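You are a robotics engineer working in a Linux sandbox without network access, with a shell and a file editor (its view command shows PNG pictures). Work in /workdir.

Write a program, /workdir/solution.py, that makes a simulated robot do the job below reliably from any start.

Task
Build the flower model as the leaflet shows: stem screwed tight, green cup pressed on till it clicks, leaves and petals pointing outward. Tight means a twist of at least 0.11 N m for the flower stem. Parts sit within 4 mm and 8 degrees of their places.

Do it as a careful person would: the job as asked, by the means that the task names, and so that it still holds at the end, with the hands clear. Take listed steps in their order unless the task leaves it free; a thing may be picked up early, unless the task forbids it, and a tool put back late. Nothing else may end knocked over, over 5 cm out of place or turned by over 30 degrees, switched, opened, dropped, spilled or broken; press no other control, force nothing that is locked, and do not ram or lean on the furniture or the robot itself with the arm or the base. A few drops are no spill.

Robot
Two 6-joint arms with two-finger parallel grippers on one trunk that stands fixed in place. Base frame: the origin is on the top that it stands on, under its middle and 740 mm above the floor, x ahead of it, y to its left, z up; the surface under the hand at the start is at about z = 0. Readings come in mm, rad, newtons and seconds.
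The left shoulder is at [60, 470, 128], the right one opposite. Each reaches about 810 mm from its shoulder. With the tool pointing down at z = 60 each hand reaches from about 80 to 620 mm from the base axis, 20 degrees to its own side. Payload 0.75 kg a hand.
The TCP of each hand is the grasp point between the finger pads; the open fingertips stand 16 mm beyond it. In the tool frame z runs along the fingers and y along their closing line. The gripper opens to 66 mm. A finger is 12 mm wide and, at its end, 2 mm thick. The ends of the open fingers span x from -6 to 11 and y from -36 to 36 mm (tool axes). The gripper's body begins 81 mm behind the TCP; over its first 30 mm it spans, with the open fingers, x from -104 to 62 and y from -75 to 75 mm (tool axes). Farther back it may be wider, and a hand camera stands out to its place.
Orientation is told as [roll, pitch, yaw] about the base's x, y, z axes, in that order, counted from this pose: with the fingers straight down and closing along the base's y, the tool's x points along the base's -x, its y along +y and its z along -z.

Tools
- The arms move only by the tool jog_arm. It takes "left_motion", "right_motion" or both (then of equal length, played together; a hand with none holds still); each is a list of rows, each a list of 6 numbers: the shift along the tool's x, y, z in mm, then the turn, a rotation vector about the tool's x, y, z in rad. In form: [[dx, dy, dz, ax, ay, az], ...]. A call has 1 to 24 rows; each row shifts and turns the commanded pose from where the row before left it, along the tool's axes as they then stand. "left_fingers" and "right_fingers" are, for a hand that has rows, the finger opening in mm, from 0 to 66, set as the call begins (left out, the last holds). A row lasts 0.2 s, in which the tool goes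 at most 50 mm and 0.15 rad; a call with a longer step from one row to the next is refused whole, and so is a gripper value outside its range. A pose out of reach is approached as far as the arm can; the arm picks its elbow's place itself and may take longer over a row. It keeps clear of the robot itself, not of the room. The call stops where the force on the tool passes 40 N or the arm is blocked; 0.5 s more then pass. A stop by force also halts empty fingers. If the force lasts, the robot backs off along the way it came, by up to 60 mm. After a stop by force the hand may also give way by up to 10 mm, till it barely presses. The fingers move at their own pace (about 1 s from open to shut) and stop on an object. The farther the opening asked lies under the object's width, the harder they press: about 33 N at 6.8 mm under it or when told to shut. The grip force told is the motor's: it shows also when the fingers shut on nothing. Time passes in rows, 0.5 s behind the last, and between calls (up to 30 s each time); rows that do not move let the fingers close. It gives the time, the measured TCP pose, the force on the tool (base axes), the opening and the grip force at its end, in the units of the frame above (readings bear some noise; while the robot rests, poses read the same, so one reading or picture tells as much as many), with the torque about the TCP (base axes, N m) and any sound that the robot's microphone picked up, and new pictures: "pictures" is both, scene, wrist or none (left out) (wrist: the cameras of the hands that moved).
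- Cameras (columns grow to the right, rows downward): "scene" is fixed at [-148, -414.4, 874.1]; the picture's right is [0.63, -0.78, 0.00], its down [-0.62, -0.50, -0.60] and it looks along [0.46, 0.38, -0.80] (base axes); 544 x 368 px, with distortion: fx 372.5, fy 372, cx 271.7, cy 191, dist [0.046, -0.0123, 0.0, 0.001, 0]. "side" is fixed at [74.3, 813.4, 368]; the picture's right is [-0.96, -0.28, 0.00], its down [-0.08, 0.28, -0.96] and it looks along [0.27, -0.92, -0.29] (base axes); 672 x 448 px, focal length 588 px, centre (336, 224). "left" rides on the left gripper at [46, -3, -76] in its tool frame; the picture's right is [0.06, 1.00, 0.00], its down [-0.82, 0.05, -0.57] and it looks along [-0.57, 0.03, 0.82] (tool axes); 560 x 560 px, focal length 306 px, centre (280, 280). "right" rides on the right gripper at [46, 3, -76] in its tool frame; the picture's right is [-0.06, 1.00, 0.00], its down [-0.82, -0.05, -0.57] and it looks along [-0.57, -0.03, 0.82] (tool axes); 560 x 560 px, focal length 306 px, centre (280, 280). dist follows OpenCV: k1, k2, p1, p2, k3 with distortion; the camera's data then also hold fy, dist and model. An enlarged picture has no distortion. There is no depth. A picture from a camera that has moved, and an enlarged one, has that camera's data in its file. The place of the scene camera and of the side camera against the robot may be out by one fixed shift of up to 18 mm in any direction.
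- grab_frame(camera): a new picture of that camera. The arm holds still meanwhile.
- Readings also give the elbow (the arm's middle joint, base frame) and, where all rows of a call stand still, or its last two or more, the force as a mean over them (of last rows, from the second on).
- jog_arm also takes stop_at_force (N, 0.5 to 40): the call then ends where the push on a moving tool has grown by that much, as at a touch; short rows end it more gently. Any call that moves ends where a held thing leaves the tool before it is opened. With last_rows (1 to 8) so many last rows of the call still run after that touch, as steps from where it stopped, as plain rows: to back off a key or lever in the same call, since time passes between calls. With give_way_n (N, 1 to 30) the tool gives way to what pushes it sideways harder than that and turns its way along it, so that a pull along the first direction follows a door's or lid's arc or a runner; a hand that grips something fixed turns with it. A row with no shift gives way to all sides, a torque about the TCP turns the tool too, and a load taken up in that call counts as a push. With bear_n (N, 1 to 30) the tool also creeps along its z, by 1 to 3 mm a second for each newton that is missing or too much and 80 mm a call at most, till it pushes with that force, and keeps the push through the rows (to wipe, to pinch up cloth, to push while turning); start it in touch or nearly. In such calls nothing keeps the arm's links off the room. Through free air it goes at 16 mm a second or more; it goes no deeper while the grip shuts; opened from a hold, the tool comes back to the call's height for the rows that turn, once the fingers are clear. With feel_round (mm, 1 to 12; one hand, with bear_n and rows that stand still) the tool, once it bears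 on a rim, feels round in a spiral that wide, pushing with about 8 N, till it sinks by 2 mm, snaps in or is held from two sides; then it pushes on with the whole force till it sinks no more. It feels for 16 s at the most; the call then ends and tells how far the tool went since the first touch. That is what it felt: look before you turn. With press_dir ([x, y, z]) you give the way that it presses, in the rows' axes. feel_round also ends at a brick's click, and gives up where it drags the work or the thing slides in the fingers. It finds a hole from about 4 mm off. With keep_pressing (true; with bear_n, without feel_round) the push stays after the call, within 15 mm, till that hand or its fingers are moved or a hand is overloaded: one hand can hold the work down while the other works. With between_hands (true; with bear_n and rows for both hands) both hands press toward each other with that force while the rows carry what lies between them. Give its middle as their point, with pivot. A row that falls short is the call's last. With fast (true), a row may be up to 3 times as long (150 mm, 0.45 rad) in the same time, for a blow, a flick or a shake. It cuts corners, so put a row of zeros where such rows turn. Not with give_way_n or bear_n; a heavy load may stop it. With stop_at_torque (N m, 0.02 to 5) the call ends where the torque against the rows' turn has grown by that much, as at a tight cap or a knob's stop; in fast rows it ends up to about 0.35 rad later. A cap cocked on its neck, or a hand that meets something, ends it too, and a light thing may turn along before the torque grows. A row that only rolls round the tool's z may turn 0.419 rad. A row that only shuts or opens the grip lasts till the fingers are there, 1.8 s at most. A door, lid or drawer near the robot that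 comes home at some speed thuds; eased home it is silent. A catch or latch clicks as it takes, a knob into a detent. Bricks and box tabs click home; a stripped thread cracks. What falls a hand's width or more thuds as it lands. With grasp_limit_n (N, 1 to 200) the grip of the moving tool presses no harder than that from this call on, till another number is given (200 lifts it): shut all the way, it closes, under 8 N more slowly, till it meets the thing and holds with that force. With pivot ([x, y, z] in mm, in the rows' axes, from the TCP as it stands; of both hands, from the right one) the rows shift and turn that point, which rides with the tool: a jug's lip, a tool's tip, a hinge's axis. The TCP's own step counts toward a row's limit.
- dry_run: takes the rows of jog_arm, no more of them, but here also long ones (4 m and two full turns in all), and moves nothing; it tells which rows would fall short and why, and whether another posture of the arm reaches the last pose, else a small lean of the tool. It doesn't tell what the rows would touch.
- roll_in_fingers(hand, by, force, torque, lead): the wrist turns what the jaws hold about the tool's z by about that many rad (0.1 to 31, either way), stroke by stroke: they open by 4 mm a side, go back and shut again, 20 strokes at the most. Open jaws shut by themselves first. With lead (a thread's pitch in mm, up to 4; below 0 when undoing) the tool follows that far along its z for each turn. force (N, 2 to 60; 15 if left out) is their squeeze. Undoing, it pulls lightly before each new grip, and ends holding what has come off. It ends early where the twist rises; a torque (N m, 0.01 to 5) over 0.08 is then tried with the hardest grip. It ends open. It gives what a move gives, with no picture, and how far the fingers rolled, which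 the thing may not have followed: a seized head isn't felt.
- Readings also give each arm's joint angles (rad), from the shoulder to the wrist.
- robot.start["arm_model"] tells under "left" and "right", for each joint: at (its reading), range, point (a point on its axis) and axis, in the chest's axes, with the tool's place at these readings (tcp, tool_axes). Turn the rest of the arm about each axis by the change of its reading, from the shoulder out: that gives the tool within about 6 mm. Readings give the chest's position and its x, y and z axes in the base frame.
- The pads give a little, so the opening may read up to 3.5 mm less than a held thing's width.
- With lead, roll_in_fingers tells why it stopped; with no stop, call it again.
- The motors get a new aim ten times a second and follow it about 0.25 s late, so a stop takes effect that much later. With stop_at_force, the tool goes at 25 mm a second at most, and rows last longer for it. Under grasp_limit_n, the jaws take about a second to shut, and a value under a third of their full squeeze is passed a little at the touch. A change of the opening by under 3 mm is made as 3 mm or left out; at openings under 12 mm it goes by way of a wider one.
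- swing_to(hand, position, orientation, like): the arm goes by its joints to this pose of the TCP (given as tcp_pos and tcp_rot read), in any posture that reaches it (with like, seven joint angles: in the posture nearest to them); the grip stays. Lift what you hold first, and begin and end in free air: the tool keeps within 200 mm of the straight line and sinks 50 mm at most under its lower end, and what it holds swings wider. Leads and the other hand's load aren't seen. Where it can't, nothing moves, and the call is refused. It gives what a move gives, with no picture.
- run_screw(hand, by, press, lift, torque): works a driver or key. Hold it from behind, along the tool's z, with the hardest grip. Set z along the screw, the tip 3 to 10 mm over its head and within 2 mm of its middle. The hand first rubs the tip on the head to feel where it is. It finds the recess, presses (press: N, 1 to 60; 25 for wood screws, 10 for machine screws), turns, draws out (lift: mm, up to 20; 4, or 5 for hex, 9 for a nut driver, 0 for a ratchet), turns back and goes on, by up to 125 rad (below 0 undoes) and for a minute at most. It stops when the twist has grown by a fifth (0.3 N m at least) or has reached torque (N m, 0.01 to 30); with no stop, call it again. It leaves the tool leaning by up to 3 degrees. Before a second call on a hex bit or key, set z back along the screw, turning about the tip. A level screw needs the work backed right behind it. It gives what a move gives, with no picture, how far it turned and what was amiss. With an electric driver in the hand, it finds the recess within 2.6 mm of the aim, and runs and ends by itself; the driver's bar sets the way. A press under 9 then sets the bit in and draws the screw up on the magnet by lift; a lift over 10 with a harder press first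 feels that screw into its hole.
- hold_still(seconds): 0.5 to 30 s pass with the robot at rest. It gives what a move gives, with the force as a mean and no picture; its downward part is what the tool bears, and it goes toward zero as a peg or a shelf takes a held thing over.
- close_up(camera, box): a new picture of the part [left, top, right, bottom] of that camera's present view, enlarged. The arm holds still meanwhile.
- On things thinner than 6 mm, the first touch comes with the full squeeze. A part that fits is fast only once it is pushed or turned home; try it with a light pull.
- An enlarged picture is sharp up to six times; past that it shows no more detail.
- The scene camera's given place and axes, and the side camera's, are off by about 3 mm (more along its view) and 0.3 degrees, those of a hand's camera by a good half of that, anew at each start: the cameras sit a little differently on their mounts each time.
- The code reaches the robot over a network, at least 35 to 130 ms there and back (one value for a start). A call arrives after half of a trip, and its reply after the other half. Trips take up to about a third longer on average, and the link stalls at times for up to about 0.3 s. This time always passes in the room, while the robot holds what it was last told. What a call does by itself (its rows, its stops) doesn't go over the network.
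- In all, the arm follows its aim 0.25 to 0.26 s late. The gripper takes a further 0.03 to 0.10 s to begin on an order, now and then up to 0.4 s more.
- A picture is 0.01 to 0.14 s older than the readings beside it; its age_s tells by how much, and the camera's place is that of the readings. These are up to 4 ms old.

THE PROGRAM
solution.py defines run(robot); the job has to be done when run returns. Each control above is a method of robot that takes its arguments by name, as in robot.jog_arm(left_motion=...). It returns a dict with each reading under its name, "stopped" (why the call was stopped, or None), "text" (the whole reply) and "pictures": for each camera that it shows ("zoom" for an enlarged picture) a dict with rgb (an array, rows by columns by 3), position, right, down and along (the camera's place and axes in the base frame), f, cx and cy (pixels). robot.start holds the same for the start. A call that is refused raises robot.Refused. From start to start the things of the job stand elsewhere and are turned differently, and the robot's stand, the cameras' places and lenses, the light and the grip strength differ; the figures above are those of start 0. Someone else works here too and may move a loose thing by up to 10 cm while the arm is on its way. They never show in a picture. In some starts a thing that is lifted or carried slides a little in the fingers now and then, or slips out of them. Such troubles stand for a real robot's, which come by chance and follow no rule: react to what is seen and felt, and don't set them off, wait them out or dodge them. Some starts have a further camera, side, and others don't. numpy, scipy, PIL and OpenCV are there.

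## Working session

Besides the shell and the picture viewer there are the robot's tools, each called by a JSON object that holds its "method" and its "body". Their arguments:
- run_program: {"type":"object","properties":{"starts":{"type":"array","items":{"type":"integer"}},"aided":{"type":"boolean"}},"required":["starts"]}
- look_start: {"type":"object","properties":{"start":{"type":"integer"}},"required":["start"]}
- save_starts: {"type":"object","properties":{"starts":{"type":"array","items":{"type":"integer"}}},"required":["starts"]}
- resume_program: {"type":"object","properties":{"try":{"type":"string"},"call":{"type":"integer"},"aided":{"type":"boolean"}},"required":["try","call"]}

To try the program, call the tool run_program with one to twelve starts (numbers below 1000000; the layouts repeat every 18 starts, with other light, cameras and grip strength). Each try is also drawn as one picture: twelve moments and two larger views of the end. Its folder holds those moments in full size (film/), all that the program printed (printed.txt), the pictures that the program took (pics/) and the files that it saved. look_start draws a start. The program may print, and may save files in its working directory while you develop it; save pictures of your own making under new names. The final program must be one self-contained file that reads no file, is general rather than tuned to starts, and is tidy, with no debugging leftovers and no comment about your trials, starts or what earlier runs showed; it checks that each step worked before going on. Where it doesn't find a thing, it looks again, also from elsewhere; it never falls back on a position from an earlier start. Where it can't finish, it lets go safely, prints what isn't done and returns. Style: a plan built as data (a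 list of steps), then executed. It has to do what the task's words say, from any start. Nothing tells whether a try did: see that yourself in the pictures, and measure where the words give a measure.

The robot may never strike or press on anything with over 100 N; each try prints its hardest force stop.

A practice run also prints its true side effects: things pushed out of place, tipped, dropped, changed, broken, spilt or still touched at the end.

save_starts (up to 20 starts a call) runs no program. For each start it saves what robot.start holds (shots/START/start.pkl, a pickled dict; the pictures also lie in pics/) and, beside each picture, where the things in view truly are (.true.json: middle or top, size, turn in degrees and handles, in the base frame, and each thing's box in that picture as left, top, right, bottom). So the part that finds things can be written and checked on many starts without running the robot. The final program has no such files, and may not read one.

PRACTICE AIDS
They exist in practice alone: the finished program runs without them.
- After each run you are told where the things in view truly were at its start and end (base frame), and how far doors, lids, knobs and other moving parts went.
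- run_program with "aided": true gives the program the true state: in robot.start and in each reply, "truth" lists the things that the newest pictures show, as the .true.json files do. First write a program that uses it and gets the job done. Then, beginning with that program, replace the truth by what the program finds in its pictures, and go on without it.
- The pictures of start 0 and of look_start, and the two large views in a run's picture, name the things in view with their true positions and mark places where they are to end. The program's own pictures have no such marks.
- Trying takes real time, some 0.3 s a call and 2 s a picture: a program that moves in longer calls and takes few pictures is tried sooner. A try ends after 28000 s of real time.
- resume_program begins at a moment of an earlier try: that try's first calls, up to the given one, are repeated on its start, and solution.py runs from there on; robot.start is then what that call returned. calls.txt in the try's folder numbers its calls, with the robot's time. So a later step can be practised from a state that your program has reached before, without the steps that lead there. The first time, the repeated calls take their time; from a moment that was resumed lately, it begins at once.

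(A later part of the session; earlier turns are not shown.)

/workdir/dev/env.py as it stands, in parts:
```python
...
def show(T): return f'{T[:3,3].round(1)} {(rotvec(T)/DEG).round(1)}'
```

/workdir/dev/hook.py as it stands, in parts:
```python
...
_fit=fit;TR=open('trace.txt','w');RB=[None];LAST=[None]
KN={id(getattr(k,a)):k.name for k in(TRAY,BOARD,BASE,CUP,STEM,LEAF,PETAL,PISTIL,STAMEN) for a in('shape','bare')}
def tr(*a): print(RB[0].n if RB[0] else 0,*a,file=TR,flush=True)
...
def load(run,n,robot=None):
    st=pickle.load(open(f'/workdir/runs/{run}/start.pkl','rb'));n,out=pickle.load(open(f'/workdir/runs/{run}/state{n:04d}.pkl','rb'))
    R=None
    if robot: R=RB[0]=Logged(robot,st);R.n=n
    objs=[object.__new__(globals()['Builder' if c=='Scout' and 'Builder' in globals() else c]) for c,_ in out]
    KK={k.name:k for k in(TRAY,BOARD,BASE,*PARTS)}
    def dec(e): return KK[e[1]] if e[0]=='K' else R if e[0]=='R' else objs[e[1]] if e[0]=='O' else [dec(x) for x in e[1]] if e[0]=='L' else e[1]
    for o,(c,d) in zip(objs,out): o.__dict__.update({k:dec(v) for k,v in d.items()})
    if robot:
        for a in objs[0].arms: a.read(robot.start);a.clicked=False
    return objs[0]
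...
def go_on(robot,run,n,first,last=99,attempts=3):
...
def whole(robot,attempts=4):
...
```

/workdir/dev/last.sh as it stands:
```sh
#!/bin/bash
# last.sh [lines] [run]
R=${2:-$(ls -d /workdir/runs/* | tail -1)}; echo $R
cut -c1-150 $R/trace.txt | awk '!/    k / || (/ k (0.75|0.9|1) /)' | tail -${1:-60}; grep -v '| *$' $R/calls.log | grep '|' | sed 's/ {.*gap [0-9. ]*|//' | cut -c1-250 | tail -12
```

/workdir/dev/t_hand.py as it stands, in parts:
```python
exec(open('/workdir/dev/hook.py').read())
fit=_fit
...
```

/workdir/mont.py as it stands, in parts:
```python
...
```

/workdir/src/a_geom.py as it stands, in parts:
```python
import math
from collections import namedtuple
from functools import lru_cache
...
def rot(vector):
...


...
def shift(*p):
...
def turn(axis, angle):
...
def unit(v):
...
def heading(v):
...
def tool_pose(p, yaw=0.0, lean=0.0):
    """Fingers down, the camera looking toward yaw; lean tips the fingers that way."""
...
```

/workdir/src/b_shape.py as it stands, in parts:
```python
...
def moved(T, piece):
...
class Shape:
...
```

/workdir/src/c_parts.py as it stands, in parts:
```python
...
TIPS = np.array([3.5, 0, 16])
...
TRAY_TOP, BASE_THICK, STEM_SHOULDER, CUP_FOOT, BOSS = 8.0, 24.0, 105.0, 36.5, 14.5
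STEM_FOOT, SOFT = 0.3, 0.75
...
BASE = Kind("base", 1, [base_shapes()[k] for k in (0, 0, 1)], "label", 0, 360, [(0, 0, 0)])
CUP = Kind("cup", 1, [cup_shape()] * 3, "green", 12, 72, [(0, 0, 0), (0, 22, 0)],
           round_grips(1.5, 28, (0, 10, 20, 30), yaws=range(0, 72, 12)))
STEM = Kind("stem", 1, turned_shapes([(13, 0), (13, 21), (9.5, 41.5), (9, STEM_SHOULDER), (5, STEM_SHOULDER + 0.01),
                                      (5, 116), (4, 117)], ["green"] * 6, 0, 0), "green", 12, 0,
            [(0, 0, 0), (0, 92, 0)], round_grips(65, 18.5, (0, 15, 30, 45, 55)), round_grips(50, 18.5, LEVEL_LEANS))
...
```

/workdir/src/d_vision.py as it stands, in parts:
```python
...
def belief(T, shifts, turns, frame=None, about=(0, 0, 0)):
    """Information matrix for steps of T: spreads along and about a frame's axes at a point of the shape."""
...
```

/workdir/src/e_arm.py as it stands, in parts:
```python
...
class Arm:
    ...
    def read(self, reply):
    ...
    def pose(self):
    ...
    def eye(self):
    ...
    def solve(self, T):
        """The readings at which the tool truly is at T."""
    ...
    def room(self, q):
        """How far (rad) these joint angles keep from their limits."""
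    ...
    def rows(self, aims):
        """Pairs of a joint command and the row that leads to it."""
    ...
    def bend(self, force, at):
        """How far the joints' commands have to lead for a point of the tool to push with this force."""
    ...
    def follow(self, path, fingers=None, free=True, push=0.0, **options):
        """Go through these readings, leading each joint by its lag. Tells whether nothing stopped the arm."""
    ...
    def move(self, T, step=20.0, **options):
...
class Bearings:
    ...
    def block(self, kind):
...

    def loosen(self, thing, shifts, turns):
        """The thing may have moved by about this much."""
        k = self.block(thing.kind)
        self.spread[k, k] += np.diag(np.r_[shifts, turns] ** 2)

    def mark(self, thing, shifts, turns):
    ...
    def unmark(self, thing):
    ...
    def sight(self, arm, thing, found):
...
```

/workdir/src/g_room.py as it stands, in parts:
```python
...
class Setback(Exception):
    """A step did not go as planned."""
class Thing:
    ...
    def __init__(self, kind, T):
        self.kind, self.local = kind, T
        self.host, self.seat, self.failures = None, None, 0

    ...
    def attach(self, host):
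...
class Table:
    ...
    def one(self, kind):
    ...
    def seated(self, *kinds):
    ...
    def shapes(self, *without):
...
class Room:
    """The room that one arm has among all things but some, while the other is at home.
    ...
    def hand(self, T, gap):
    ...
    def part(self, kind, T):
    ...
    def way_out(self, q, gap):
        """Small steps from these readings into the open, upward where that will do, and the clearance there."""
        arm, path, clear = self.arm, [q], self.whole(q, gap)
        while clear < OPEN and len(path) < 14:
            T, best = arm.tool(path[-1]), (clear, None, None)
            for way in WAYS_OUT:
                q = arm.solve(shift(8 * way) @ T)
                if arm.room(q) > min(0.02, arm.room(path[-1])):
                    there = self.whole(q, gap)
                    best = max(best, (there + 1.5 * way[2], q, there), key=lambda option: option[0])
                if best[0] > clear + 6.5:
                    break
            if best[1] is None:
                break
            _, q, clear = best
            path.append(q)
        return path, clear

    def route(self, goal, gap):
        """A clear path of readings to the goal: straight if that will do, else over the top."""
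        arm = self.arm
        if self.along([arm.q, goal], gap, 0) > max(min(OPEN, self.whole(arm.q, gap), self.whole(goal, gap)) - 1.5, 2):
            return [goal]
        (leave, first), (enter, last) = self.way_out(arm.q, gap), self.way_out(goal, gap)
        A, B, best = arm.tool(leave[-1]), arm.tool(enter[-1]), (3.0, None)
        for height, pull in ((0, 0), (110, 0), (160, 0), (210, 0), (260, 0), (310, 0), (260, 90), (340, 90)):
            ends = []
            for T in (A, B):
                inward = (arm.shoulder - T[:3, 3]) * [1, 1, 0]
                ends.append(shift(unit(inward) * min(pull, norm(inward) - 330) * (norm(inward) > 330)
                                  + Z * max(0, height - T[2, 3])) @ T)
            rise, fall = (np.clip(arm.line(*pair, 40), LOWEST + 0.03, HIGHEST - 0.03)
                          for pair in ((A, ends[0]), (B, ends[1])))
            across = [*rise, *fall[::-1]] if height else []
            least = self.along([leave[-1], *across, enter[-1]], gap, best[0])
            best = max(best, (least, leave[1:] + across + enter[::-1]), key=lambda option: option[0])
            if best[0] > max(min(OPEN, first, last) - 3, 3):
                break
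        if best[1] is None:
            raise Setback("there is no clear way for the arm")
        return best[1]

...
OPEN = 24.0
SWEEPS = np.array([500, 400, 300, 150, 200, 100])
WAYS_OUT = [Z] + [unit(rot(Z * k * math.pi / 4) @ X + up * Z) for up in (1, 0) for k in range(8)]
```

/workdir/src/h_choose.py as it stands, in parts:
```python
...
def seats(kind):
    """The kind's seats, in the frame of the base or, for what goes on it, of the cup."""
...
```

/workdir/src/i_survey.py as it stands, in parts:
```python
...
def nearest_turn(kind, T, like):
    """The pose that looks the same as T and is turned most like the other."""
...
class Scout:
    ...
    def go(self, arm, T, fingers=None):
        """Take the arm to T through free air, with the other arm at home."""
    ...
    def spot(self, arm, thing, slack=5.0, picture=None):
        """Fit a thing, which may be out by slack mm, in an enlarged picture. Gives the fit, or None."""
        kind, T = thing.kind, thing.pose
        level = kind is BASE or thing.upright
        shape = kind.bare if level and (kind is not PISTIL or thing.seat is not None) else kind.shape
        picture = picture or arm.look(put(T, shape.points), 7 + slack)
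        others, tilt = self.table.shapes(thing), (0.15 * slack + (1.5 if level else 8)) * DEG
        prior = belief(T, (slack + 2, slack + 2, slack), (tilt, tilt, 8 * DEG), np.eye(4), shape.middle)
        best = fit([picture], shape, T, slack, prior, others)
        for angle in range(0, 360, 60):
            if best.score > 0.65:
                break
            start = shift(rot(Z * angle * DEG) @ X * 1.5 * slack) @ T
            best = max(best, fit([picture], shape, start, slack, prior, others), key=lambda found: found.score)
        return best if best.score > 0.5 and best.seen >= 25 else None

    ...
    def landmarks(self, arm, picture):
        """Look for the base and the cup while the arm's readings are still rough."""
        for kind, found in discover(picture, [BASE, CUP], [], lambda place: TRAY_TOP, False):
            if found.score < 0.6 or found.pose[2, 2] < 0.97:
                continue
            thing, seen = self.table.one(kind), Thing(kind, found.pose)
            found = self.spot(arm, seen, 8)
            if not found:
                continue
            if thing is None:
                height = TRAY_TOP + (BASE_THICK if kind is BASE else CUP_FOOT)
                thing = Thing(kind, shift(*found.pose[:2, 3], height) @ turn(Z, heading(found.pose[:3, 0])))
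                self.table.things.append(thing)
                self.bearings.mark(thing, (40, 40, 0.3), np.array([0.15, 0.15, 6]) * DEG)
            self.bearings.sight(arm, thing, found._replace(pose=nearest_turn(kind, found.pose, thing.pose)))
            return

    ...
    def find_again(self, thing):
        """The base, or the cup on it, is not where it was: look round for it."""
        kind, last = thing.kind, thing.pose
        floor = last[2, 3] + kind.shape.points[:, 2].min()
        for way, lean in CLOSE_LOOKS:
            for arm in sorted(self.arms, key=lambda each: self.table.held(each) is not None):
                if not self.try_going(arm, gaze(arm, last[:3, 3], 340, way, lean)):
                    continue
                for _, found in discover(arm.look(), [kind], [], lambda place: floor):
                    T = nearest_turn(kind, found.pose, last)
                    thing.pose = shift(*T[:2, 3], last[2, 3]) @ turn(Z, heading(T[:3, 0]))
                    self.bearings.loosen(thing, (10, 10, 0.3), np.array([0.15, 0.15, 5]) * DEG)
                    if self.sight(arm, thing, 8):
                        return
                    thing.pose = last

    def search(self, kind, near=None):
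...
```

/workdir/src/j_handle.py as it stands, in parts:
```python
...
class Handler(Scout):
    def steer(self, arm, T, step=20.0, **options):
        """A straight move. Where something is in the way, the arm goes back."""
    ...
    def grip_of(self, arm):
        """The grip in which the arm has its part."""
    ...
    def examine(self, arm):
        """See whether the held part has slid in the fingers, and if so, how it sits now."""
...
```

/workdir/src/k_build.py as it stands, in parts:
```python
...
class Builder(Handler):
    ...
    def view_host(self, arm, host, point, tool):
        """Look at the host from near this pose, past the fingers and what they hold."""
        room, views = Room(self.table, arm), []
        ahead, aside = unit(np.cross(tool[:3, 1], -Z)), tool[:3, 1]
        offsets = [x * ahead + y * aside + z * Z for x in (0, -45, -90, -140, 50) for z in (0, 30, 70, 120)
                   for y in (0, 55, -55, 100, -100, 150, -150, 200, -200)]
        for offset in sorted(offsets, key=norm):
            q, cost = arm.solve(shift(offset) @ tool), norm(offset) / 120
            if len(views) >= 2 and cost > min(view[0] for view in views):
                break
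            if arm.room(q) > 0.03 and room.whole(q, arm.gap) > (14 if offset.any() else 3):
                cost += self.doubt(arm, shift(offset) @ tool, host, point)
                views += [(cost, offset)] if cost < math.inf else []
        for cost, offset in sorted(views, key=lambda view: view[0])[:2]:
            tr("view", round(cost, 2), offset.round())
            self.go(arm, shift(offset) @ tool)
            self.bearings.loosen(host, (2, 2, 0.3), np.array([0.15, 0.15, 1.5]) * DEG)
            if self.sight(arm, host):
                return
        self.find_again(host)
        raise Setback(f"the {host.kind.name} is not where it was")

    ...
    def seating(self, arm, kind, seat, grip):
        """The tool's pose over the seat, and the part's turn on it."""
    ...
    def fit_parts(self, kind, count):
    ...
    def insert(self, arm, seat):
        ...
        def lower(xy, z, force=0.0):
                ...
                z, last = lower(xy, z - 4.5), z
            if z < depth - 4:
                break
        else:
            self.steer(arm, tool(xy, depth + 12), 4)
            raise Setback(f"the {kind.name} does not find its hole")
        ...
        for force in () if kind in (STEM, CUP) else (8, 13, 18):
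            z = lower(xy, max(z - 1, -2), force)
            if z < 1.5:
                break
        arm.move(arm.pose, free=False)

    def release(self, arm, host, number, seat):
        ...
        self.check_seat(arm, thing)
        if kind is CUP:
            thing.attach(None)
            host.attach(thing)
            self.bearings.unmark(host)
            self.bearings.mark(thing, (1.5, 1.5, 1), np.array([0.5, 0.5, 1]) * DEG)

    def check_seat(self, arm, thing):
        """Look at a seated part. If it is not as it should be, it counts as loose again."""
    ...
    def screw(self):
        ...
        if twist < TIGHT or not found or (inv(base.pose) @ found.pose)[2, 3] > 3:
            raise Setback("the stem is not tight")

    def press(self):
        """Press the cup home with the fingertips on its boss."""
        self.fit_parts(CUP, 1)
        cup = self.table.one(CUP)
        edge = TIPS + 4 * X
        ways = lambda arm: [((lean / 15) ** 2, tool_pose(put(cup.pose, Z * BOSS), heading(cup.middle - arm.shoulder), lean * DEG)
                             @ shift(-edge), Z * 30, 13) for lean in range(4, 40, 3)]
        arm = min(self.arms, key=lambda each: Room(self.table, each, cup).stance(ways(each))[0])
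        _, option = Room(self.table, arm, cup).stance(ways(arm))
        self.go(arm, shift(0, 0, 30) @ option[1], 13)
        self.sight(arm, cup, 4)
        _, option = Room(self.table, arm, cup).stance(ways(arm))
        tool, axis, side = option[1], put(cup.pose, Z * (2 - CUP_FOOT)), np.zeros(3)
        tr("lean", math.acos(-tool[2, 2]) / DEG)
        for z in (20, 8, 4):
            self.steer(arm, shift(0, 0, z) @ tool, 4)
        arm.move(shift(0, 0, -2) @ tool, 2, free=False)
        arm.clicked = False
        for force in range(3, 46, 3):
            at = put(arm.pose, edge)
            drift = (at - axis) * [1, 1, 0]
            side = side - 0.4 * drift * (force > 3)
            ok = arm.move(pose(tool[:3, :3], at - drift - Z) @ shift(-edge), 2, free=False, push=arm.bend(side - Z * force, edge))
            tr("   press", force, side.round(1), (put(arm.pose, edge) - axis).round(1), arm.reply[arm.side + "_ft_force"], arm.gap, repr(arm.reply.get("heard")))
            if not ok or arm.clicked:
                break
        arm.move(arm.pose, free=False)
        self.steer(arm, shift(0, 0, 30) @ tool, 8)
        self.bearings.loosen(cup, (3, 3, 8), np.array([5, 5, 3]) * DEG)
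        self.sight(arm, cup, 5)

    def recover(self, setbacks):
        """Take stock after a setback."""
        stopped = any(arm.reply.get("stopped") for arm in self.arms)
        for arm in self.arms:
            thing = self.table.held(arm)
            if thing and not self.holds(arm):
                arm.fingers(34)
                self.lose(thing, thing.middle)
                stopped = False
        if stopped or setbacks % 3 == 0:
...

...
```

```bash
cd /workdir && python3 - <<'E'
p='src/e_arm.py';s=open(p).read()
s=s.replace('''    def loosen(self, thing, shifts, turns):
        """The thing may have moved by about this much."""
        k = self.block(thing.kind)
        self.spread[k, k] += np.diag(np.r_[shifts, turns] ** 2)
''','''    def loosen(self, thing, shifts, turns):
        """The thing may have moved by about this much (mm, degrees). The cup rocks about its foot."""
        k, foot = self.block(thing.kind), -Z * (CUP_FOOT - 6) * (thing.kind is CUP)
        self.spread[k, k] += np.linalg.inv(belief(np.eye(4), shifts, np.array(turns) * DEG, about=foot))
''')
open(p,'w').write(s)
p='src/i_survey.py';s=open(p).read()
s=s.replace("np.array([0.15, 0.15, 6]) * DEG)","(0.15, 0.15, 6))")
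s=s.replace('''        kind, last = thing.kind, thing.pose
        floor = last[2, 3] + kind.shape.points[:, 2].min()
''','''        kind, last, base = thing.kind, thing.pose, self.table.one(BASE)
        floor, stand = last[2, 3] + kind.shape.points[:, 2].min(), base.pose
        level = lambda T: shift(*T[:2, 3], 0) @ turn(Z, heading(T[:3, 0]))
''')
s=s.replace('''                    T = nearest_turn(kind, found.pose, last)
                    thing.pose = shift(*T[:2, 3], last[2, 3]) @ turn(Z, heading(T[:3, 0]))
                    self.bearings.loosen(thing, (10, 10, 0.3), np.array([0.15, 0.15, 5]) * DEG)
                    if self.sight(arm, thing, 8):
                        return
                    thing.pose = last
''','''                    base.pose = level(nearest_turn(kind, found.pose, last)) @ inv(level(last)) @ stand
                    self.bearings.loosen(thing, (10, 10, 0.3), (0.15, 0.15, 5))
                    if self.sight(arm, thing, 8):
                        return
                    base.pose = stand
''')
s=s.replace('''        others, tilt = self.table.shapes(thing), (0.15 * slack + (1.5 if level else 8)) * DEG
''','''        stem = [stem for stem in self.table.seated(STEM) if kind is BASE and stem.fast]
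        shape = STALK if stem else shape
        others, tilt = self.table.shapes(thing, *stem), (0.15 * slack + (1.5 if level else 8)) * DEG
''')
s=s.replace('''        for angle in range(0, 360, 60):
            if best.score > 0.65:
                break
            start = shift(rot(Z * angle * DEG) @ X * 1.5 * slack) @ T
''','''        starts = [shift(rot(Z * angle * DEG) @ X * 1.5 * slack) @ T for angle in range(0, 360, 60)]
        starts += [T @ turn(Z, angle * DEG) for angle in (8, -8, 18, -18, 30, -30) if kind.period]
        for start in starts:
            if best.score > 0.65:
                break
''')
open(p,'w').write(s)
p='src/g_room.py';s=open(p).read()
s=s.replace("self.host, self.seat, self.failures = None, None, 0","self.host, self.seat, self.fast, self.failures = None, None, False, 0")
open(p,'w').write(s)
p='src/c_parts.py';s=open(p).read()
s+='''STALK = Shape(*(moved(T, (shape.points, shape.faces, shape.paint))
                for T, shape in ((np.eye(4), BASE.shape), (shift(0, 0, STEM_FOOT), STEM.shape))))
'''
open(p,'w').write(s)
p='dev/hook.py';s=open(p).read()
s=s.replace("for a in('shape','bare')}","for a in('shape','bare')};KN[id(STALK)]='stalk'")
s=s.replace("    if robot:\n        for a in objs[0].arms","    for t in objs[0].table.things: t.__dict__.setdefault('fast',t.kind is STEM and t.seat is not None)\n    if robot:\n        for a in objs[0].arms")
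open(p,'w').write(s)

p='src/k_build.py';s=open(p).read()
s=s.replace("self.bearings.loosen(host, (2, 2, 0.3), np.array([0.15, 0.15, 1.5]) * DEG)","self.bearings.loosen(host, (2, 2, 0.3), (2, 2, 2) if host.kind is CUP else (0.15, 0.15, 1.5))")
s=s.replace('''        if kind is CUP:
            thing.attach(None)
            host.attach(thing)
            self.bearings.unmark(host)
            self.bearings.mark(thing, (1.5, 1.5, 1), np.array([0.5, 0.5, 1]) * DEG)
''','')
s=s.replace('''            z = lower(xy, max(z - 1, -2), force)
            if z < 1.5:
                break
''','''            if z < 1.5:
                break
            z = lower(xy, z - 1, force)
''')
s=s.replace('''            raise Setback("the stem is not tight")
''','''            raise Setback("the stem is not tight")
        stem.fast = True
''')
a=s.index('    def press(self):');b=s.index("    def recover(self")
s=s[:a]+'''    def press(self):
        """Press the cup home with the fingertips on its boss, steering them so that it does not cock."""
        self.fit_parts(CUP, 1)
        base, cup, edge = self.table.one(BASE), self.table.one(CUP), TIPS + 4 * X

        def stance(arm):
            top, outward = put(cup.pose, Z * BOSS), heading(cup.middle - arm.shoulder)
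            return Room(self.table, arm, cup).stance(
                ((lean / 15) ** 2, tool_pose(top, outward, lean * DEG) @ shift(-edge), Z * 30, 13) for lean in range(4, 45, 3))

        arm = min(self.arms, key=lambda each: stance(each)[0])
        for _ in range(2):
            if stance(arm)[1] is None:
                raise Setback("the cup is out of reach")
            tool = stance(arm)[1][1]
            self.go(arm, shift(0, 0, 30) @ tool, 13)
            if not self.sight(arm, cup, 4):
                self.check_seat(arm, cup)
        for z in (20, 8, 4):
            self.steer(arm, shift(0, 0, z) @ tool, 4)
        arm.move(shift(0, 0, -2) @ tool, 2, free=False)
        axis, aside, arm.clicked = put(cup.pose, Z * (2 - CUP_FOOT)), np.zeros(3), False
        for force in range(3, 46, 3):
            at = put(arm.pose, edge)
            drift = (at - axis) * [1, 1, 0]
            aside -= 0.4 * drift * (force > 3)
            moved_on = arm.move(pose(tool[:3, :3], at - drift - Z) @ shift(-edge), 2, free=False,
                                push=arm.bend(aside - Z * force, edge))
            tr("   press", force, aside.round(1), (put(arm.pose, edge) - axis).round(1), arm.reply[arm.side + "_ft_force"], arm.reply.get("heard"))
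            if arm.clicked or not moved_on:
                break
        arm.move(arm.pose, free=False)
        self.steer(arm, shift(0, 0, 30) @ tool, 8)
        if not arm.clicked:
            raise Setback("the cup has not clicked")
        cup.pose, cup.fast = shift(*axis[:2], axis[2] + CUP_FOOT - 11) @ turn(Z, heading(cup.pose[:3, 0])), True
        self.sight(arm, cup, 5)
        self.bearings.unmark(base)
        self.bearings.mark(cup, (1.5, 1.5, 1), (1, 1, 1))

'''+s[b:]
open(p,'w').write(s)
E
cat > solution.py <<'E'
exec(open('/workdir/dev/hook.py').read())
def run(robot): go_on(robot,'031_start0',297,'cup',4,2)
E
```

```text
(no output)
```

{"method": "resume_program", "body": {"try": "031_start0", "call": 297}}

```text
start 0: the program ran to its end; ended at 408 s after 13 calls; force stops 0; side effects: flower cup is still touched; picture: runs/041_start0/film.png
truly, at the start (base frame, mm): flower model base middle [338.0, -11.0, 26.0], turned 87.0 degrees; model petal middle [213.0, 347.0, 5.0], turned 25.0 degrees; model petal middle [345.0, 284.0, 35.0], turned -90.0 degrees; model petal middle [430.0, 284.0, 35.0], turned -90.0 degrees; model petal middle [300.0, 164.0, 35.0], turned -90.0 degrees; model petal middle [390.0, 164.0, 35.0], turned -90.0 degrees; model leaf middle [460.0, -340.0, 41.0], turned -90.0 degrees; model leaf middle [341.0, -431.0, 3.0], turned -166.0 degrees; model stamen middle [253.0, -195.0, 44.0], turned -90.0 degrees; model stamen middle [253.0, -237.0, 44.0], turned -90.0 degrees; model stamen middle [253.0, -279.0, 44.0], turned -90.0 degrees; model stamen middle [253.0, -321.0, 44.0], turned -90.0 degrees; model stamen middle [253.0, -363.0, 44.0], turned -90.0 degrees; model pistil middle [278.0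, -137.0, 47.0], turned 37.0 degrees; flower stem middle [305.0, -230.0, 67.0], turned -90.0 degrees; sepal cup middle [400.0, -195.0, 34.0], turned -90.0 degrees
truly, at the end (base frame, mm): flower model base middle [338.0, -11.0, 26.0], turned 86.0 degrees; model petal middle [213.0, 347.0, 5.0], turned 25.0 degrees; model petal middle [345.0, 284.0, 35.0], turned -90.0 degrees; model petal middle [430.0, 284.0, 35.0], turned -90.0 degrees; model petal middle [300.0, 164.0, 35.0], turned -90.0 degrees; model petal middle [390.0, 164.0, 35.0], turned -90.0 degrees; model leaf middle [372.0, 67.0, 50.0], turned 66.0 degrees; model leaf middle [361.0, -94.0, 50.0], turned -74.0 degrees; model stamen middle [253.0, -195.0, 44.0], turned -90.0 degrees; model stamen middle [253.0, -237.0, 44.0], turned -90.0 degrees; model stamen middle [253.0, -279.0, 44.0], turned -90.0 degrees; model stamen middle [253.0, -321.0, 44.0], turned -90.0 degrees; model stamen middle [253.0, -363.0, 44.0], turned -90.0 degrees; model pistil middle [278.0, -137.0, 47.0], turned 37.0 degrees; flower stem middle [338.0, -11.0, 91.0], turned -149.0 degrees; sepal cup middle [399.0, -195.0, 36.0], turned -90.0 degrees
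set the cup on the stem: there is no clear way for the arm
set the cup on the stem: there is no clear way for the arm
```

```bash
cd /workdir && bash dev/last.sh 90
```

```text
/workdir/runs/041_start0
297 view 3.93 [0. 0. 0.]
299  fit spot stalk 0.76 240 [338.5 -11.4  31.8] tilt 0.2 d [-0.7  0.8 -0.5] [0.2 0.1 0.3]
302  fit spot cup 0.98 268 [ 408.3 -194.6   44.4] tilt 0.2 d [1.5 2.1 1.7] [ 0.3 -0.1 -0.1]
305  fit spot cup 0.97 264 [ 407.8 -195.3   44. ] tilt 0.2 d [-0.5 -0.7 -0.3] [-0.   0.   0.1]
309 TAKE cup right cost 0.3 lean 20 off [ 4.3 -0.1 19.1] gap 26.7
310 SETBACK there is no clear way for the arm
310 STATE setback
310 view 6.97 [-158.    8.    0.]
310 SETBACK there is no clear way for the arm
310 STATE setback
```

```bash
cd /tmp/w && cat > t.py <<'E'
exec(open('/workdir/dev/hook.py').read())
b=load('041_start0',310);cup=b.table.one(CUP);arm=b.arms[1];room=Room(b.table,arm)
print(room.whole(arm.q,27),room.hand(arm.pose,27),room.part(CUP,cup.pose))
for t in b.table.things:
    if t is not cup: 
        d=cKDTree(put(t.pose,t.kind.cloud)).query(put(cup.pose,CUP.cloud))[0].min()
        if d<30: print(t.kind.name,d)
p,c=room.way_out(arm.q,27);print(len(p),c)
for q in p: print(arm.tool(q)[:3,3],room.whole(q,27))
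base=b.table.one(BASE)
T=b.seating(arm,CUP,base.pose@seats(CUP)[0],b.grip_of(arm))[0];p,c=room.way_out(arm.solve(T),27);print(len(p),c)
for q in p: print(arm.tool(q)[:3,3],room.whole(q,27))
E
python3 t.py
```

```text
1.0705520599643035 29.192687100644832 1.0705520599643035
leaf 27.38689138678277
tray 2.5705520599643035
4 14.721031930228794
[ 405.39 -196.92   66.04] 1.0705520599643035
[ 405.39 -196.92   74.04] 9.003071550045286
[ 409.39 -200.92   79.7 ] 14.620592214711845
[ 403.74 -206.58   79.7 ] 14.721031930228794
3 26.500180206138005
[337.92 -14.4  217.29] 10.500103746622461
[337.92 -14.4  225.29] 18.500138730290455
[337.92 -14.4  233.29] 26.500180206138005
```

```bash
cd /workdir && python3 - <<'E'
p='src/g_room.py';s=open(p).read()
a=s.index("        arm, path, clear = self.arm, [q], self.whole(q, gap)");b=s.index("    def route(self")
s=s[:a]+'''        arm, T, best = self.arm, self.arm.tool(q), ([q], self.whole(q, gap))
        queue, met = [(0.0, (0, 0, 0), *best)], set()
        while queue and best[1] < OPEN and len(met) < 250:
            _, cell, path, clear = heapq.heappop(queue)
            best = (path, clear) if clear > best[1] + 1 else best
            for way in WAYS_OUT if clear < OPEN else ():
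                goal = tuple(np.add(cell, way))
                q = arm.solve(shift(goal) @ T)
                if goal not in met and arm.room(q) > min(0.02, arm.room(path[-1])):
                    there = self.whole(q, gap)
                    if there > min(clear, 8) - 0.3:
                        heapq.heappush(queue, (0.3 * len(path) - there - 0.2 * goal[2], goal, path + [q], there))
                    if there > clear + 6.5:
                        break
                met.add(goal)
        return best

'''+s[b:]
s=s.replace("WAYS_OUT = [Z] + [unit(rot(Z * k * math.pi / 4) @ X + up * Z) for up in (1, 0) for k in range(8)]",
"WAYS_OUT = [(x, y, z) for z in (8, 0) for x in (0, 6, -6) for y in (0, 6, -6) if x or y or z]")
s=s.replace('''                if goal not in met and arm.room(q) > min(0.02, arm.room(path[-1])):
                    there = self.whole(q, gap)
                    if there > min(clear, 8) - 0.3:
                        heapq.heappush(queue, (0.3 * len(path) - there - 0.2 * goal[2], goal, path + [q], there))
                    if there > clear + 6.5:
                        break
                met.add(goal)
''','''                if goal in met or arm.room(q) < min(0.02, arm.room(path[-1])):
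                    continue
                met.add(goal)
                there = self.whole(q, gap)
                if there > min(clear, 8) - 0.3:
                    heapq.heappush(queue, (0.3 * len(path) - there - 0.2 * goal[2], goal, path + [q], there))
                if there > clear + 6.5:
                    break
''')
s=s.replace("best = (path, clear) if clear > best[1] + 1 else best","best = (path, clear) if clear > min(best[1] + 1, OPEN) else best")
open(p,'w').write(s)
p='src/a_geom.py';s=open(p).read()
s=s.replace("import math\n","import heapq\nimport math\n")
open(p,'w').write(s)
E
cd /tmp/w; time python3 t.py
```

```text
1.0705520599643035 29.192687100644832 1.0705520599643035
leaf 27.38689138678277
tray 2.5705520599643035
6 27.86282648118667
[ 405.39 -196.92   66.04] 1.0705520599643035
[ 405.39 -196.92   74.04] 9.003071550045286
[ 411.39 -202.92   82.04] 13.522352888540604
[ 417.39 -208.92   82.04] 17.083928402354342
[ 423.39 -214.92   90.04] 21.37838690462105
[ 429.39 -220.92   98.04] 27.86282648118667
3 26.500133728977545
[337.92 -14.4  217.29] 10.500103746622461
[337.92 -14.4  225.29] 18.500138730290455
[337.92 -14.4  233.29] 26.500133728977545
real	0m0.565s
user	0m0.690s
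sys	0m0.051s
```

{"method": "resume_program", "body": {"try": "031_start0", "call": 297}}

```text
start 0: the program ran to its end; ended at 579 s after 166 calls; force stops 0; side effects: none; picture: runs/042_start0/film.png
truly, at the start (base frame, mm): flower model base middle [338.0, -11.0, 26.0], turned 87.0 degrees; model petal middle [213.0, 347.0, 5.0], turned 25.0 degrees; model petal middle [345.0, 284.0, 35.0], turned -90.0 degrees; model petal middle [430.0, 284.0, 35.0], turned -90.0 degrees; model petal middle [300.0, 164.0, 35.0], turned -90.0 degrees; model petal middle [390.0, 164.0, 35.0], turned -90.0 degrees; model leaf middle [460.0, -340.0, 41.0], turned -90.0 degrees; model leaf middle [341.0, -431.0, 3.0], turned -166.0 degrees; model stamen middle [253.0, -195.0, 44.0], turned -90.0 degrees; model stamen middle [253.0, -237.0, 44.0], turned -90.0 degrees; model stamen middle [253.0, -279.0, 44.0], turned -90.0 degrees; model stamen middle [253.0, -321.0, 44.0], turned -90.0 degrees; model stamen middle [253.0, -363.0, 44.0], turned -90.0 degrees; model pistil middle [278.0, -137.0, 47.0], turned 37.0 degrees; flower stem middle [305.0, -230.0, 67.0], turned -90.0 degrees; sepal cup middle [400.0, -195.0, 34.0], turned -90.0 degrees
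truly, at the end (base frame, mm): flower model base middle [338.0, -11.0, 26.0], turned 86.0 degrees; model petal middle [213.0, 348.0, 5.0], turned 25.0 degrees; model petal middle [306.0, -99.0, 182.0], turned -111.0 degrees; model petal middle [411.0, -71.0, 181.0], turned -38.0 degrees; model petal middle [300.0, 164.0, 35.0], turned -90.0 degrees; model petal middle [390.0, 164.0, 35.0], turned -90.0 degrees; model leaf middle [372.0, 67.0, 50.0], turned 66.0 degrees; model leaf middle [362.0, -94.0, 50.0], turned -74.0 degrees; model stamen middle [253.0, -195.0, 44.0], turned -90.0 degrees; model stamen middle [253.0, -237.0, 44.0], turned -90.0 degrees; model stamen middle [253.0, -279.0, 44.0], turned -90.0 degrees; model stamen middle [253.0, -321.0, 44.0], turned -90.0 degrees; model stamen middle [253.0, -363.0, 44.0], turned -90.0 degrees; model pistil middle [278.0, -137.0, 47.0], turned 37.0 degrees; flower stem middle [338.0, -11.0, 91.0], turned -149.0 degrees; sepal cup middle [341.0, -19.0, 163.0], turned 15.0 degrees
set the cup on the stem: the right arm was stopped: stopped in row 11 (right hand): the held thing left the tool; the commanded pose is now the measured one
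put in petal 1: the petal sits wrongly in the fingers
```

```bash
cd /workdir && bash dev/last.sh 110
```

```text
/workdir/runs/042_start0
297 view 3.93 [0. 0. 0.]
299  fit spot stalk 0.79 242 [338.6 -11.2  31.9] tilt 0.3 d [-0.7  1.  -0.5] [0.3 0.1 0.3]
302  fit spot cup 0.99 262 [ 408.  -194.8   43.9] tilt 0.1 d [1.2 1.9 1.3] [0.  0.  0.2]
305  fit spot cup 0.99 245 [ 408.  -195.3   44. ] tilt 0.2 d [-0.  -0.5  0. ] [ 0.2 -0.1 -0.3]
309 TAKE cup right cost 0.3 lean 20 off [ 5.2 -0.1 19. ] gap 26.7
311 SETBACK the right arm was stopped: stopped in row 11 (right hand): the held thing left the tool; the commanded pose is now the measured one
311 STATE setback
315  fit spot cup 0.97 295 [ 406.5 -156.    44.1] tilt 0.3 d [0.4 0.3 0.2] [ 0.1 -0.   0. ]
315 view 3.96 [0. 0. 0.]
317  fit spot stalk 0.73 218 [338.7 -11.4  32.3] tilt 0.2 d [-0.3  0.1  0.2] [-0.  -0.1 -0. ]
320  fit spot cup 0.94 257 [ 405.7 -157.2   44.3] tilt 0.2 d [-1.1 -0.8  0.2] [-0.1  0.5 -0. ]
323  fit spot cup 0.93 234 [ 405.5 -157.2   44.3] tilt 0.2 d [-0.3  0.1 -0. ] [-0.  -0.1 -0. ]
328 TAKE cup right cost 0.3 lean 10 off [ 4.6 -1.  18.4] gap 27.0
332  fit examine cup 0.97 223 [336.1  -9.4 195.9] tilt 0.9 d [-0.1 -0.2 -0.4] [-0.6  0.7  0.1]
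336 over [0. 0.] [-0.2 -0.4 13.2]
337    lower 8.7 0.0 [-0.2 -0.3  9.4] [10.6, 14.9, 4.0] 27.0 
338    lower 4.9 0.0 [ 0.  -0.4  8.9] [7.0, 11.5, 3.1] 27.0 
341 over [2. 0.] [ 1.9 -1.4 12.7]
344 over [2. 0.] [ 2.5 -0.  12.4]
345    lower 7.9 0.0 [ 2.6  0.4 10.9] [9.8, 16.1, 6.3] 27.0 
346    lower 6.4 0.0 [ 2.8  0.3 10.9] [8.4, 13.6, 7.6] 27.0 
349 over [1.  1.7] [ 0.7  1.3 13. ]
350    lower 8.5 0.0 [ 1.1  1.  10.2] [8.3, 12.1, 2.2] 27.0 
351    lower 5.7 0.0 [-0.2 -0.3  8.8] [8.2, 12.3, 4.0] 27.0 
354 over [-1.   1.7] [-0.8  0.7 14.9]
357 over [-1.   1.7] [-0.6  3.1 16.5]
360 over [-1.   1.7] [-0.6  0.8 13.8]
361    lower 9.3 0.0 [-1.3  1.2 10.5] [8.4, 14.1, 5.3] 27.0 
362    lower 6.0 0.0 [-2.   1.1  8.1] [2.9, 2.5, 6.4] 27.0 
363    lower 3.6 0.0 [-1.8  1.   5.4] [3.4, 5.2, 11.1] 27.0 
364    lower 0.9 0.0 [-0.9  0.2  4.6] [5.0, 6.9, 13.5] 27.0 
368  fit spot cup 0.98 257 [338.3 -13.2 177.9] tilt 2.7 d [-1.4  0.4  4. ] [-1.4 -2.2  1.3]
368 SEATED cup [-1.4  0.4  4.  -1.4 -2.2  1.3] 0.98
368 STATE set the cup on the stem
370  fit spot cup 0.98 257 [338.3 -12.7 177.9] tilt 2.8 d [ 0.5 -0.1 -0. ] [-0. -0. -0.]
372  fit spot cup 0.98 262 [338.6 -13.1 178.3] tilt 2.8 d [-0.5 -0.2  0.4] [ 0. -0. -0.]
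377    press 3 [0. 0. 0.] [-0.5 -1.8 49.9] [-6.7, -11.4, -1.4] None
378    press 6 [0.2 0.7 0. ] [-0.  -0.4 49.7] [-5.4, -9.2, 2.4] None
379    press 9 [0.2 0.9 0. ] [ 0.3  0.2 49.5] [4.4, 6.7, 16.5] None
380    press 12 [0.1 0.8 0. ] [-1.  -1.5 49.3] [7.1, 8.6, 10.7] None
381    press 15 [0.5 1.4 0. ] [ 0.1 -0.4 49.2] [-1.3, -3.7, 14.5] None
382    press 18 [0.4 1.6 0. ] [-0.6 -1.5 48.7] [-2.9, -4.6, 14.8] None
383    press 21 [0.7 2.2 0. ] [-0.4 -2.3 44.8] [-0.4, -2.5, 20.4] snap
386  fit spot cup 0.99 253 [339.1 -11.3 173. ] tilt 0.2 d [ 0.2 -0.1  3.7] [-0.1 -0.1 -0.3]
386 STATE press the cup till it clicks
390  fit spot petal 0.97 267 [429.1 324.2  24.4] tilt 2.3 d [-1.1 -0.6 -0.1] [ 0.1 -0.3  0.5]
393  fit spot petal 0.97 268 [429.4 323.9  23.7] tilt 2.4 d [ 0.3  0.3 -0.6] [0.  0.  0.2]
396 TAKE petal left cost 3.0 lean 27 off [-0.1  0.5  0.4 -0.   0.2  0.1] gap 12.4
397 view 0.39 [0. 0. 0.]
399  fit spot cup 0.99 285 [338.8 -12.5 173.4] tilt 0.2 d [-1.   0.6  0.3] [-0.1  0.2  0.2]
401  fit examine held 0.74 98 [381.2 -41.8 201.5] tilt 0.8 d [-0.3  0.  -0.1] [ 0.  -0.5  0.1]
401  fit examine held 0.74 98 [381.1 -41.8 201.6] tilt 0.8 d [-0.4  0.  -0. ] [-0.2 -0.5 -0. ]
401  fit examine held 0.74 98 [381.1 -41.7 201.6] tilt 0.8 d [1.4 0.  0.6] [ -0.2 -12.5  -0. ]
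401  fit examine held 0.74 98 [381.1 -41.8 201.5] tilt 0.8 d [-6.2  0.   0.1] [-0.1 -0.5  0. ]
401  fit examine held 0.79 53 [382.8 -43.1 203.1] tilt 38.5 d [-3.5 -0.   3.6] [-0.2  1.8  0.3]
401 SETBACK the petal sits wrongly in the fingers
401 STATE setback
403  fit examine held 0.19 81 [ 92.4 193.8  40.5] tilt 25.6 d [0.2 0.  0. ] [ 0.1  0.  -0.1]
403  fit examine held 0.30 86 [ 92.4 197.2  38.3] tilt 41.3 d [-1.   0.3  2.5] [ 0.9 15.7 -0.1]
403  fit examine held 0.86 94 [ 92.4 195.3  40.3] tilt 47.9 d [ 0.9  0.2 -1.1] [ 1.4 10.3  0.2]
409  fit spot petal 0.91 226 [122.4  44.2  11.7] tilt 29.8 d [ 1.1  0.1 -0.1] [ 0.1  3.6 -0.2]
412  fit spot petal 0.92 246 [122.5  43.3  12.3] tilt 29.8 d [ 0.4 -0.1  1. ] [-0. -0. -0.]
415  fit spot petal 0.98 231 [122.8  44.1  11.5] tilt 29.7 d [-0.2  0.5 -1. ] [ 0.1 -0.1 -0. ]
418 TAKE petal left cost 2.1 lean 0 off [-0.2  0.2 -0.1 -0.1 -0.   0.3] gap 12.2
419 view 0.39 [0. 0. 0.]
421  fit spot cup 0.99 286 [338.8 -12.3 173.6] tilt 0.1 d [-0.   0.1  0.3] [ 0.   0.  -0.1]
423  fit examine held 0.84 99 [379.3 -44.2 194.7] tilt 0.6 d [0.1 0.1 0.8] [ 0.1 -0.1  0. ]
427 over [0. 0.] [-0.6 -0.4 16.5]
428    lower 12.0 0.0 [ 0.1 -0.1 13.6] [7.3, -14.3, 3.6] 12.2 
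429    lower 9.1 0.0 [ 0.6  0.6 11.3] [6.3, -13.0, 2.5] 12.2 
430    lower 6.8 0.0 [ 0.4 -0.   7.5] [5.0, -8.9, 0.4] 12.2 
431    lower 3.0 0.0 [0.9 0.1 4. ] [1.0, -2.9, 3.8] 12.2 
432    lower -0.5 0.0 [ 1.  -0.  -1.3] [2.5, -3.9, 4.6] 12.2 
433    lower -5.8 0.0 [ 2.  -0.4 -2.1] [2.3, -3.9, 7.3] 12.2 
437  fit spot petal 0.68 198 [380.4 -46.2 171.4] tilt 3.4 d [ 2.6 -0.4 -2.2] [ 0.4  3.5 -0.1]
437 SEATED petal [ 2.6 -0.4 -2.2  0.4  3.5 -0.1] 0.68
437 STATE put in petal 1
440  fit spot petal 0.97 253 [343.7 324.3  24.1] tilt 2.3 d [-0.4 -1.4  0.9] [ 1.  -1.3  0.1]
443  fit spot petal 0.93 268 [343.9 324.5  23.5] tilt 2.4 d [-0.2  0.2 -0.6] [-0.   0.1  0.1]
445 TAKE petal left cost 4.3 lean 28 off [-0.2  0.4  0.3  0.1 -0.3  0.2] gap 12.2
446 view 0.48 [0. 0. 0.]
448  fit spot cup 1.00 232 [339.5 -12.9 173.2] tilt 2.0 d [-0.7 -0.4 -0.3] [ 1.1 -1.8 -0. ]
450  fit examine held 0.99 98 [321.6 -59.4 200.8] tilt 1.7 d [-0.2  0.1  0.3] [ 0.1 -0.6  0.1]
454 over [0. 0.] [-0.5  0.6 17. ]
455    lower 12.5 0.0 [-0.7  0.  13.5] [3.1, -5.1, -0.5] 12.2 
456    lower 9.0 0.0 [ 0.7 -1.2  9.3] [9.0, -12.3, 4.2] 12.2 
457    lower 4.8 0.0 [ 0.9 -0.8  3.9] [11.1, -16.1, 3.9] 12.2 
458    lower -0.6 0.0 [ 0.4 -1.2 -0.3] [11.4, -15.7, 4.1] 12.2 
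459    lower -4.8 0.0 [ 0.8 -1.3 -0.8] [5.8, -7.9, 0.4] 12.2 
463  fit spot petal 0.99 229 [320.7 -61.6 172.3] tilt 5.1 d [ 1.2 -0.4 -0.2] [0.3 4.  0.2]
463 SEATED petal [ 1.2 -0.4 -0.2  0.3  4.   0.2] 0.99
463 STATE put in petal 2
311 t=411.6 jog_arm stopped in row 11 (right hand): the held thing left the tool; the commanded pose is now the measured one
383 t=485.4 jog_arm heard: snap
```

```bash
cd /workdir && sed -n 11,18p runs/042_start0/calls.log | cut -c1-220; rm -f v/*; python3 mont.py v/a.png 3 520 runs/042_start0/o0401_held.jpg runs/042_start0/o0437_petal.jpg runs/042_start0/o0463_petal.jpg; cd /tmp/w; cat > t.py <<'E'
exec(open('/workdir/dev/hook.py').read())
b=load('041_start0',310);cup=b.table.one(CUP);arm=b.arms[1];room=Room(b.table,arm);base=b.table.one(BASE)
T=b.seating(arm,CUP,base.pose@seats(CUP)[0],b.grip_of(arm))[0];p=room.route(arm.solve(T),27)
for q,_ in arm.rows(list(p)): print(arm.tool(q)[:3,3],round(room.whole(q,27),1))
E
python3 t.py
```

```text
308 t=406.0 jog_arm {'right_motion': 1} pos [406.9, -199.6, 62.8] F [1.5, 0.8, 4.2] M [-0.08, 0.19, -0.04] gap 46.4 0.0 | 
309 t=407.1 jog_arm {'right_motion': 1, 'grasp_limit_n': 200, 'right_fingers': 0.0} pos [406.7, -199.6, 62.6] F [1.2, 0.5, 5.8] M [-0.01, 0.23, -0.03] gap 26.7 32.7 | 
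310 t=408.1 jog_arm {'right_motion': 2} pos [406.0, -200.0, 66.1] F [0.4, 1.1, -7.6] M [0.16, -0.2, 0.03] gap 26.7 32.9 | 
311 t=411.6 jog_arm {'right_motion': 16} pos [393.7, -98.3, 210.2] F [-1.8, -1.6, -1.4] M [0.21, -0.1, -0.01] gap 0.0 26.2 | stopped in row 11 (right hand): the held thing left the tool; the commanded pose is now the mea
312 t=412.7 jog_arm {'right_motion': 1, 'right_fingers': 34.0} pos [393.8, -97.3, 210.5] F [3.1, 4.3, 3.5] M [-0.23, 0.03, 0.01] gap 34.0 0.1 | 
313 t=413.9 jog_arm {'right_motion': 3} pos [330.2, -161.7, 240.3] F [6.0, 6.2, 2.3] M [0.18, -0.05, 0.02] gap 34.0 0.1 | 
314 t=None grab_frame {'camera': 'right'} 
315 t=None close_up {'camera': 'right', 'box': [101, 0, 319, 218]} 
[ 405.39 -196.92   74.04] 9.0
[ 411.39 -202.92   82.04] 13.5
[ 417.39 -208.92   82.04] 17.1
[ 423.39 -214.92   90.04] 21.4
[ 429.39 -220.92   98.04] 27.9
[ 429.39 -220.92  129.02] 31.6
[ 429.39 -220.92  160.  ] 95.9
[ 424.96 -183.84  173.56] 109.5
[ 416.03 -147.09  186.65] 122.6
[ 402.69 -111.24  199.23] 38.0
[385.07 -76.83 211.23] 26.2
[363.39 -44.39 222.6 ] 24.8
[337.92 -14.4  233.29] 26.5
[337.92 -14.4  233.29] 26.5
[337.92 -14.4  225.29] 18.5
[337.92 -14.4  217.29] 10.5
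```

View /workdir/v/a.png

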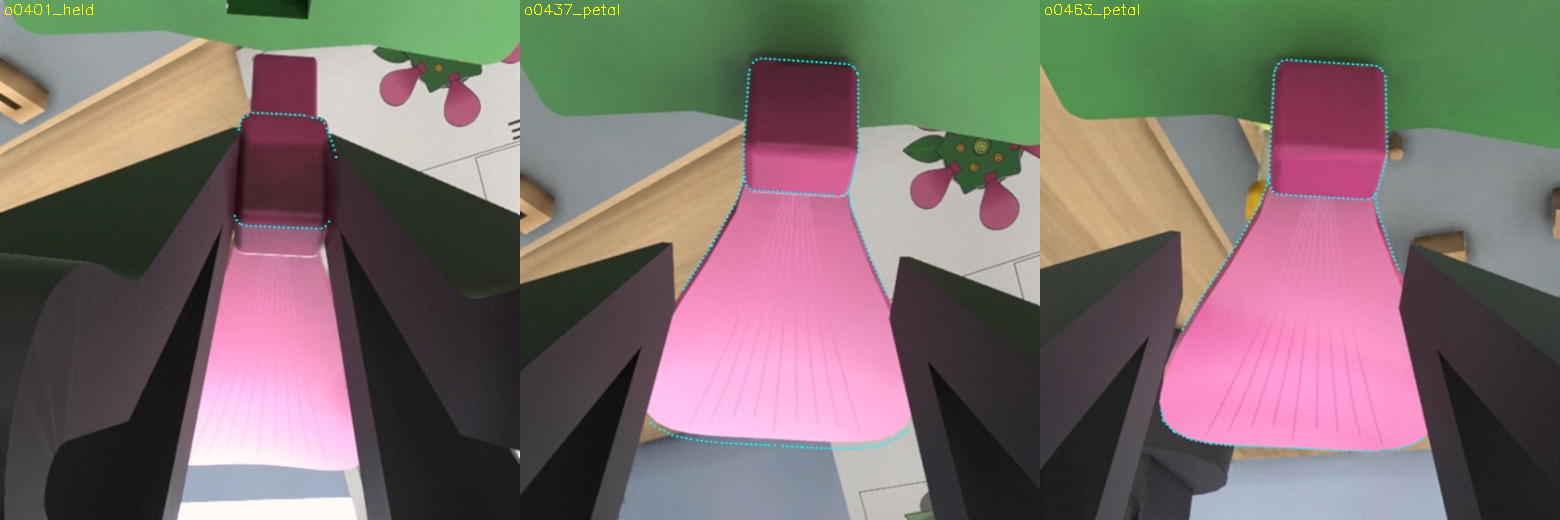

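```bash
cd /workdir && cat > solution.py <<'E'
exec(open('/workdir/dev/hook.py').read())
def run(robot):
    b=load('041_start0',310,robot);cup=b.table.one(CUP);arm=b.arms[1];room=Room(b.table,arm);base=b.table.one(BASE)
    T=b.seating(arm,CUP,base.pose@seats(CUP)[0],b.grip_of(arm))[0];p=list(room.route(arm.solve(T),27))
    arm.follow(p[:5])
    A=arm.solve(shift(0,0,60)@arm.pose)
    for k in range(8):
        ok=arm.follow(p[5:-2]);tr(k,ok,arm.gap,arm.pose[:3,3].round())
        if not ok: break
        b.examine(arm);tr(show(cup.local))
        ok=arm.follow(p[4:-3][::-1]);tr(k,ok,arm.gap,arm.pose[:3,3].round())
        if not ok: break
E
```

```text
(no output)
```

{"method": "resume_program", "body": {"try": "041_start0", "call": 310}}

```text
start 0: the program ran to its end; ended at 449 s after 25 calls; force stops 0; side effects: flower cup is still touched; picture: runs/043_start0/film.png
truly, at the start (base frame, mm): flower model base middle [338.0, -11.0, 26.0], turned 87.0 degrees; model petal middle [213.0, 347.0, 5.0], turned 25.0 degrees; model petal middle [345.0, 284.0, 35.0], turned -90.0 degrees; model petal middle [430.0, 284.0, 35.0], turned -90.0 degrees; model petal middle [300.0, 164.0, 35.0], turned -90.0 degrees; model petal middle [390.0, 164.0, 35.0], turned -90.0 degrees; model leaf middle [460.0, -340.0, 41.0], turned -90.0 degrees; model leaf middle [341.0, -431.0, 3.0], turned -166.0 degrees; model stamen middle [253.0, -195.0, 44.0], turned -90.0 degrees; model stamen middle [253.0, -237.0, 44.0], turned -90.0 degrees; model stamen middle [253.0, -279.0, 44.0], turned -90.0 degrees; model stamen middle [253.0, -321.0, 44.0], turned -90.0 degrees; model stamen middle [253.0, -363.0, 44.0], turned -90.0 degrees; model pistil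 middle [278.0, -137.0, 47.0], turned 37.0 degrees; flower stem middle [305.0, -230.0, 67.0], turned -90.0 degrees; sepal cup middle [400.0, -195.0, 34.0], turned -90.0 degrees
truly, at the end (base frame, mm): flower model base middle [338.0, -11.0, 26.0], turned 86.0 degrees; model petal middle [213.0, 347.0, 5.0], turned 25.0 degrees; model petal middle [345.0, 284.0, 35.0], turned -90.0 degrees; model petal middle [430.0, 284.0, 35.0], turned -90.0 degrees; model petal middle [300.0, 164.0, 35.0], turned -90.0 degrees; model petal middle [390.0, 164.0, 35.0], turned -90.0 degrees; model leaf middle [372.0, 67.0, 50.0], turned 66.0 degrees; model leaf middle [361.0, -94.0, 50.0], turned -74.0 degrees; model stamen middle [253.0, -195.0, 44.0], turned -90.0 degrees; model stamen middle [253.0, -237.0, 44.0], turned -90.0 degrees; model stamen middle [253.0, -279.0, 44.0], turned -90.0 degrees; model stamen middle [253.0, -321.0, 44.0], turned -90.0 degrees; model stamen middle [253.0, -363.0, 44.0], turned -90.0 degrees; model pistil middle [278.0, -137.0, 47.0], turned 37.0 degrees; flower stem middle [338.0, -11.0, 91.0], turned -149.0 degrees; sepal cup middle [425.0, -222.0, 66.0], turned -77.0 degrees
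```

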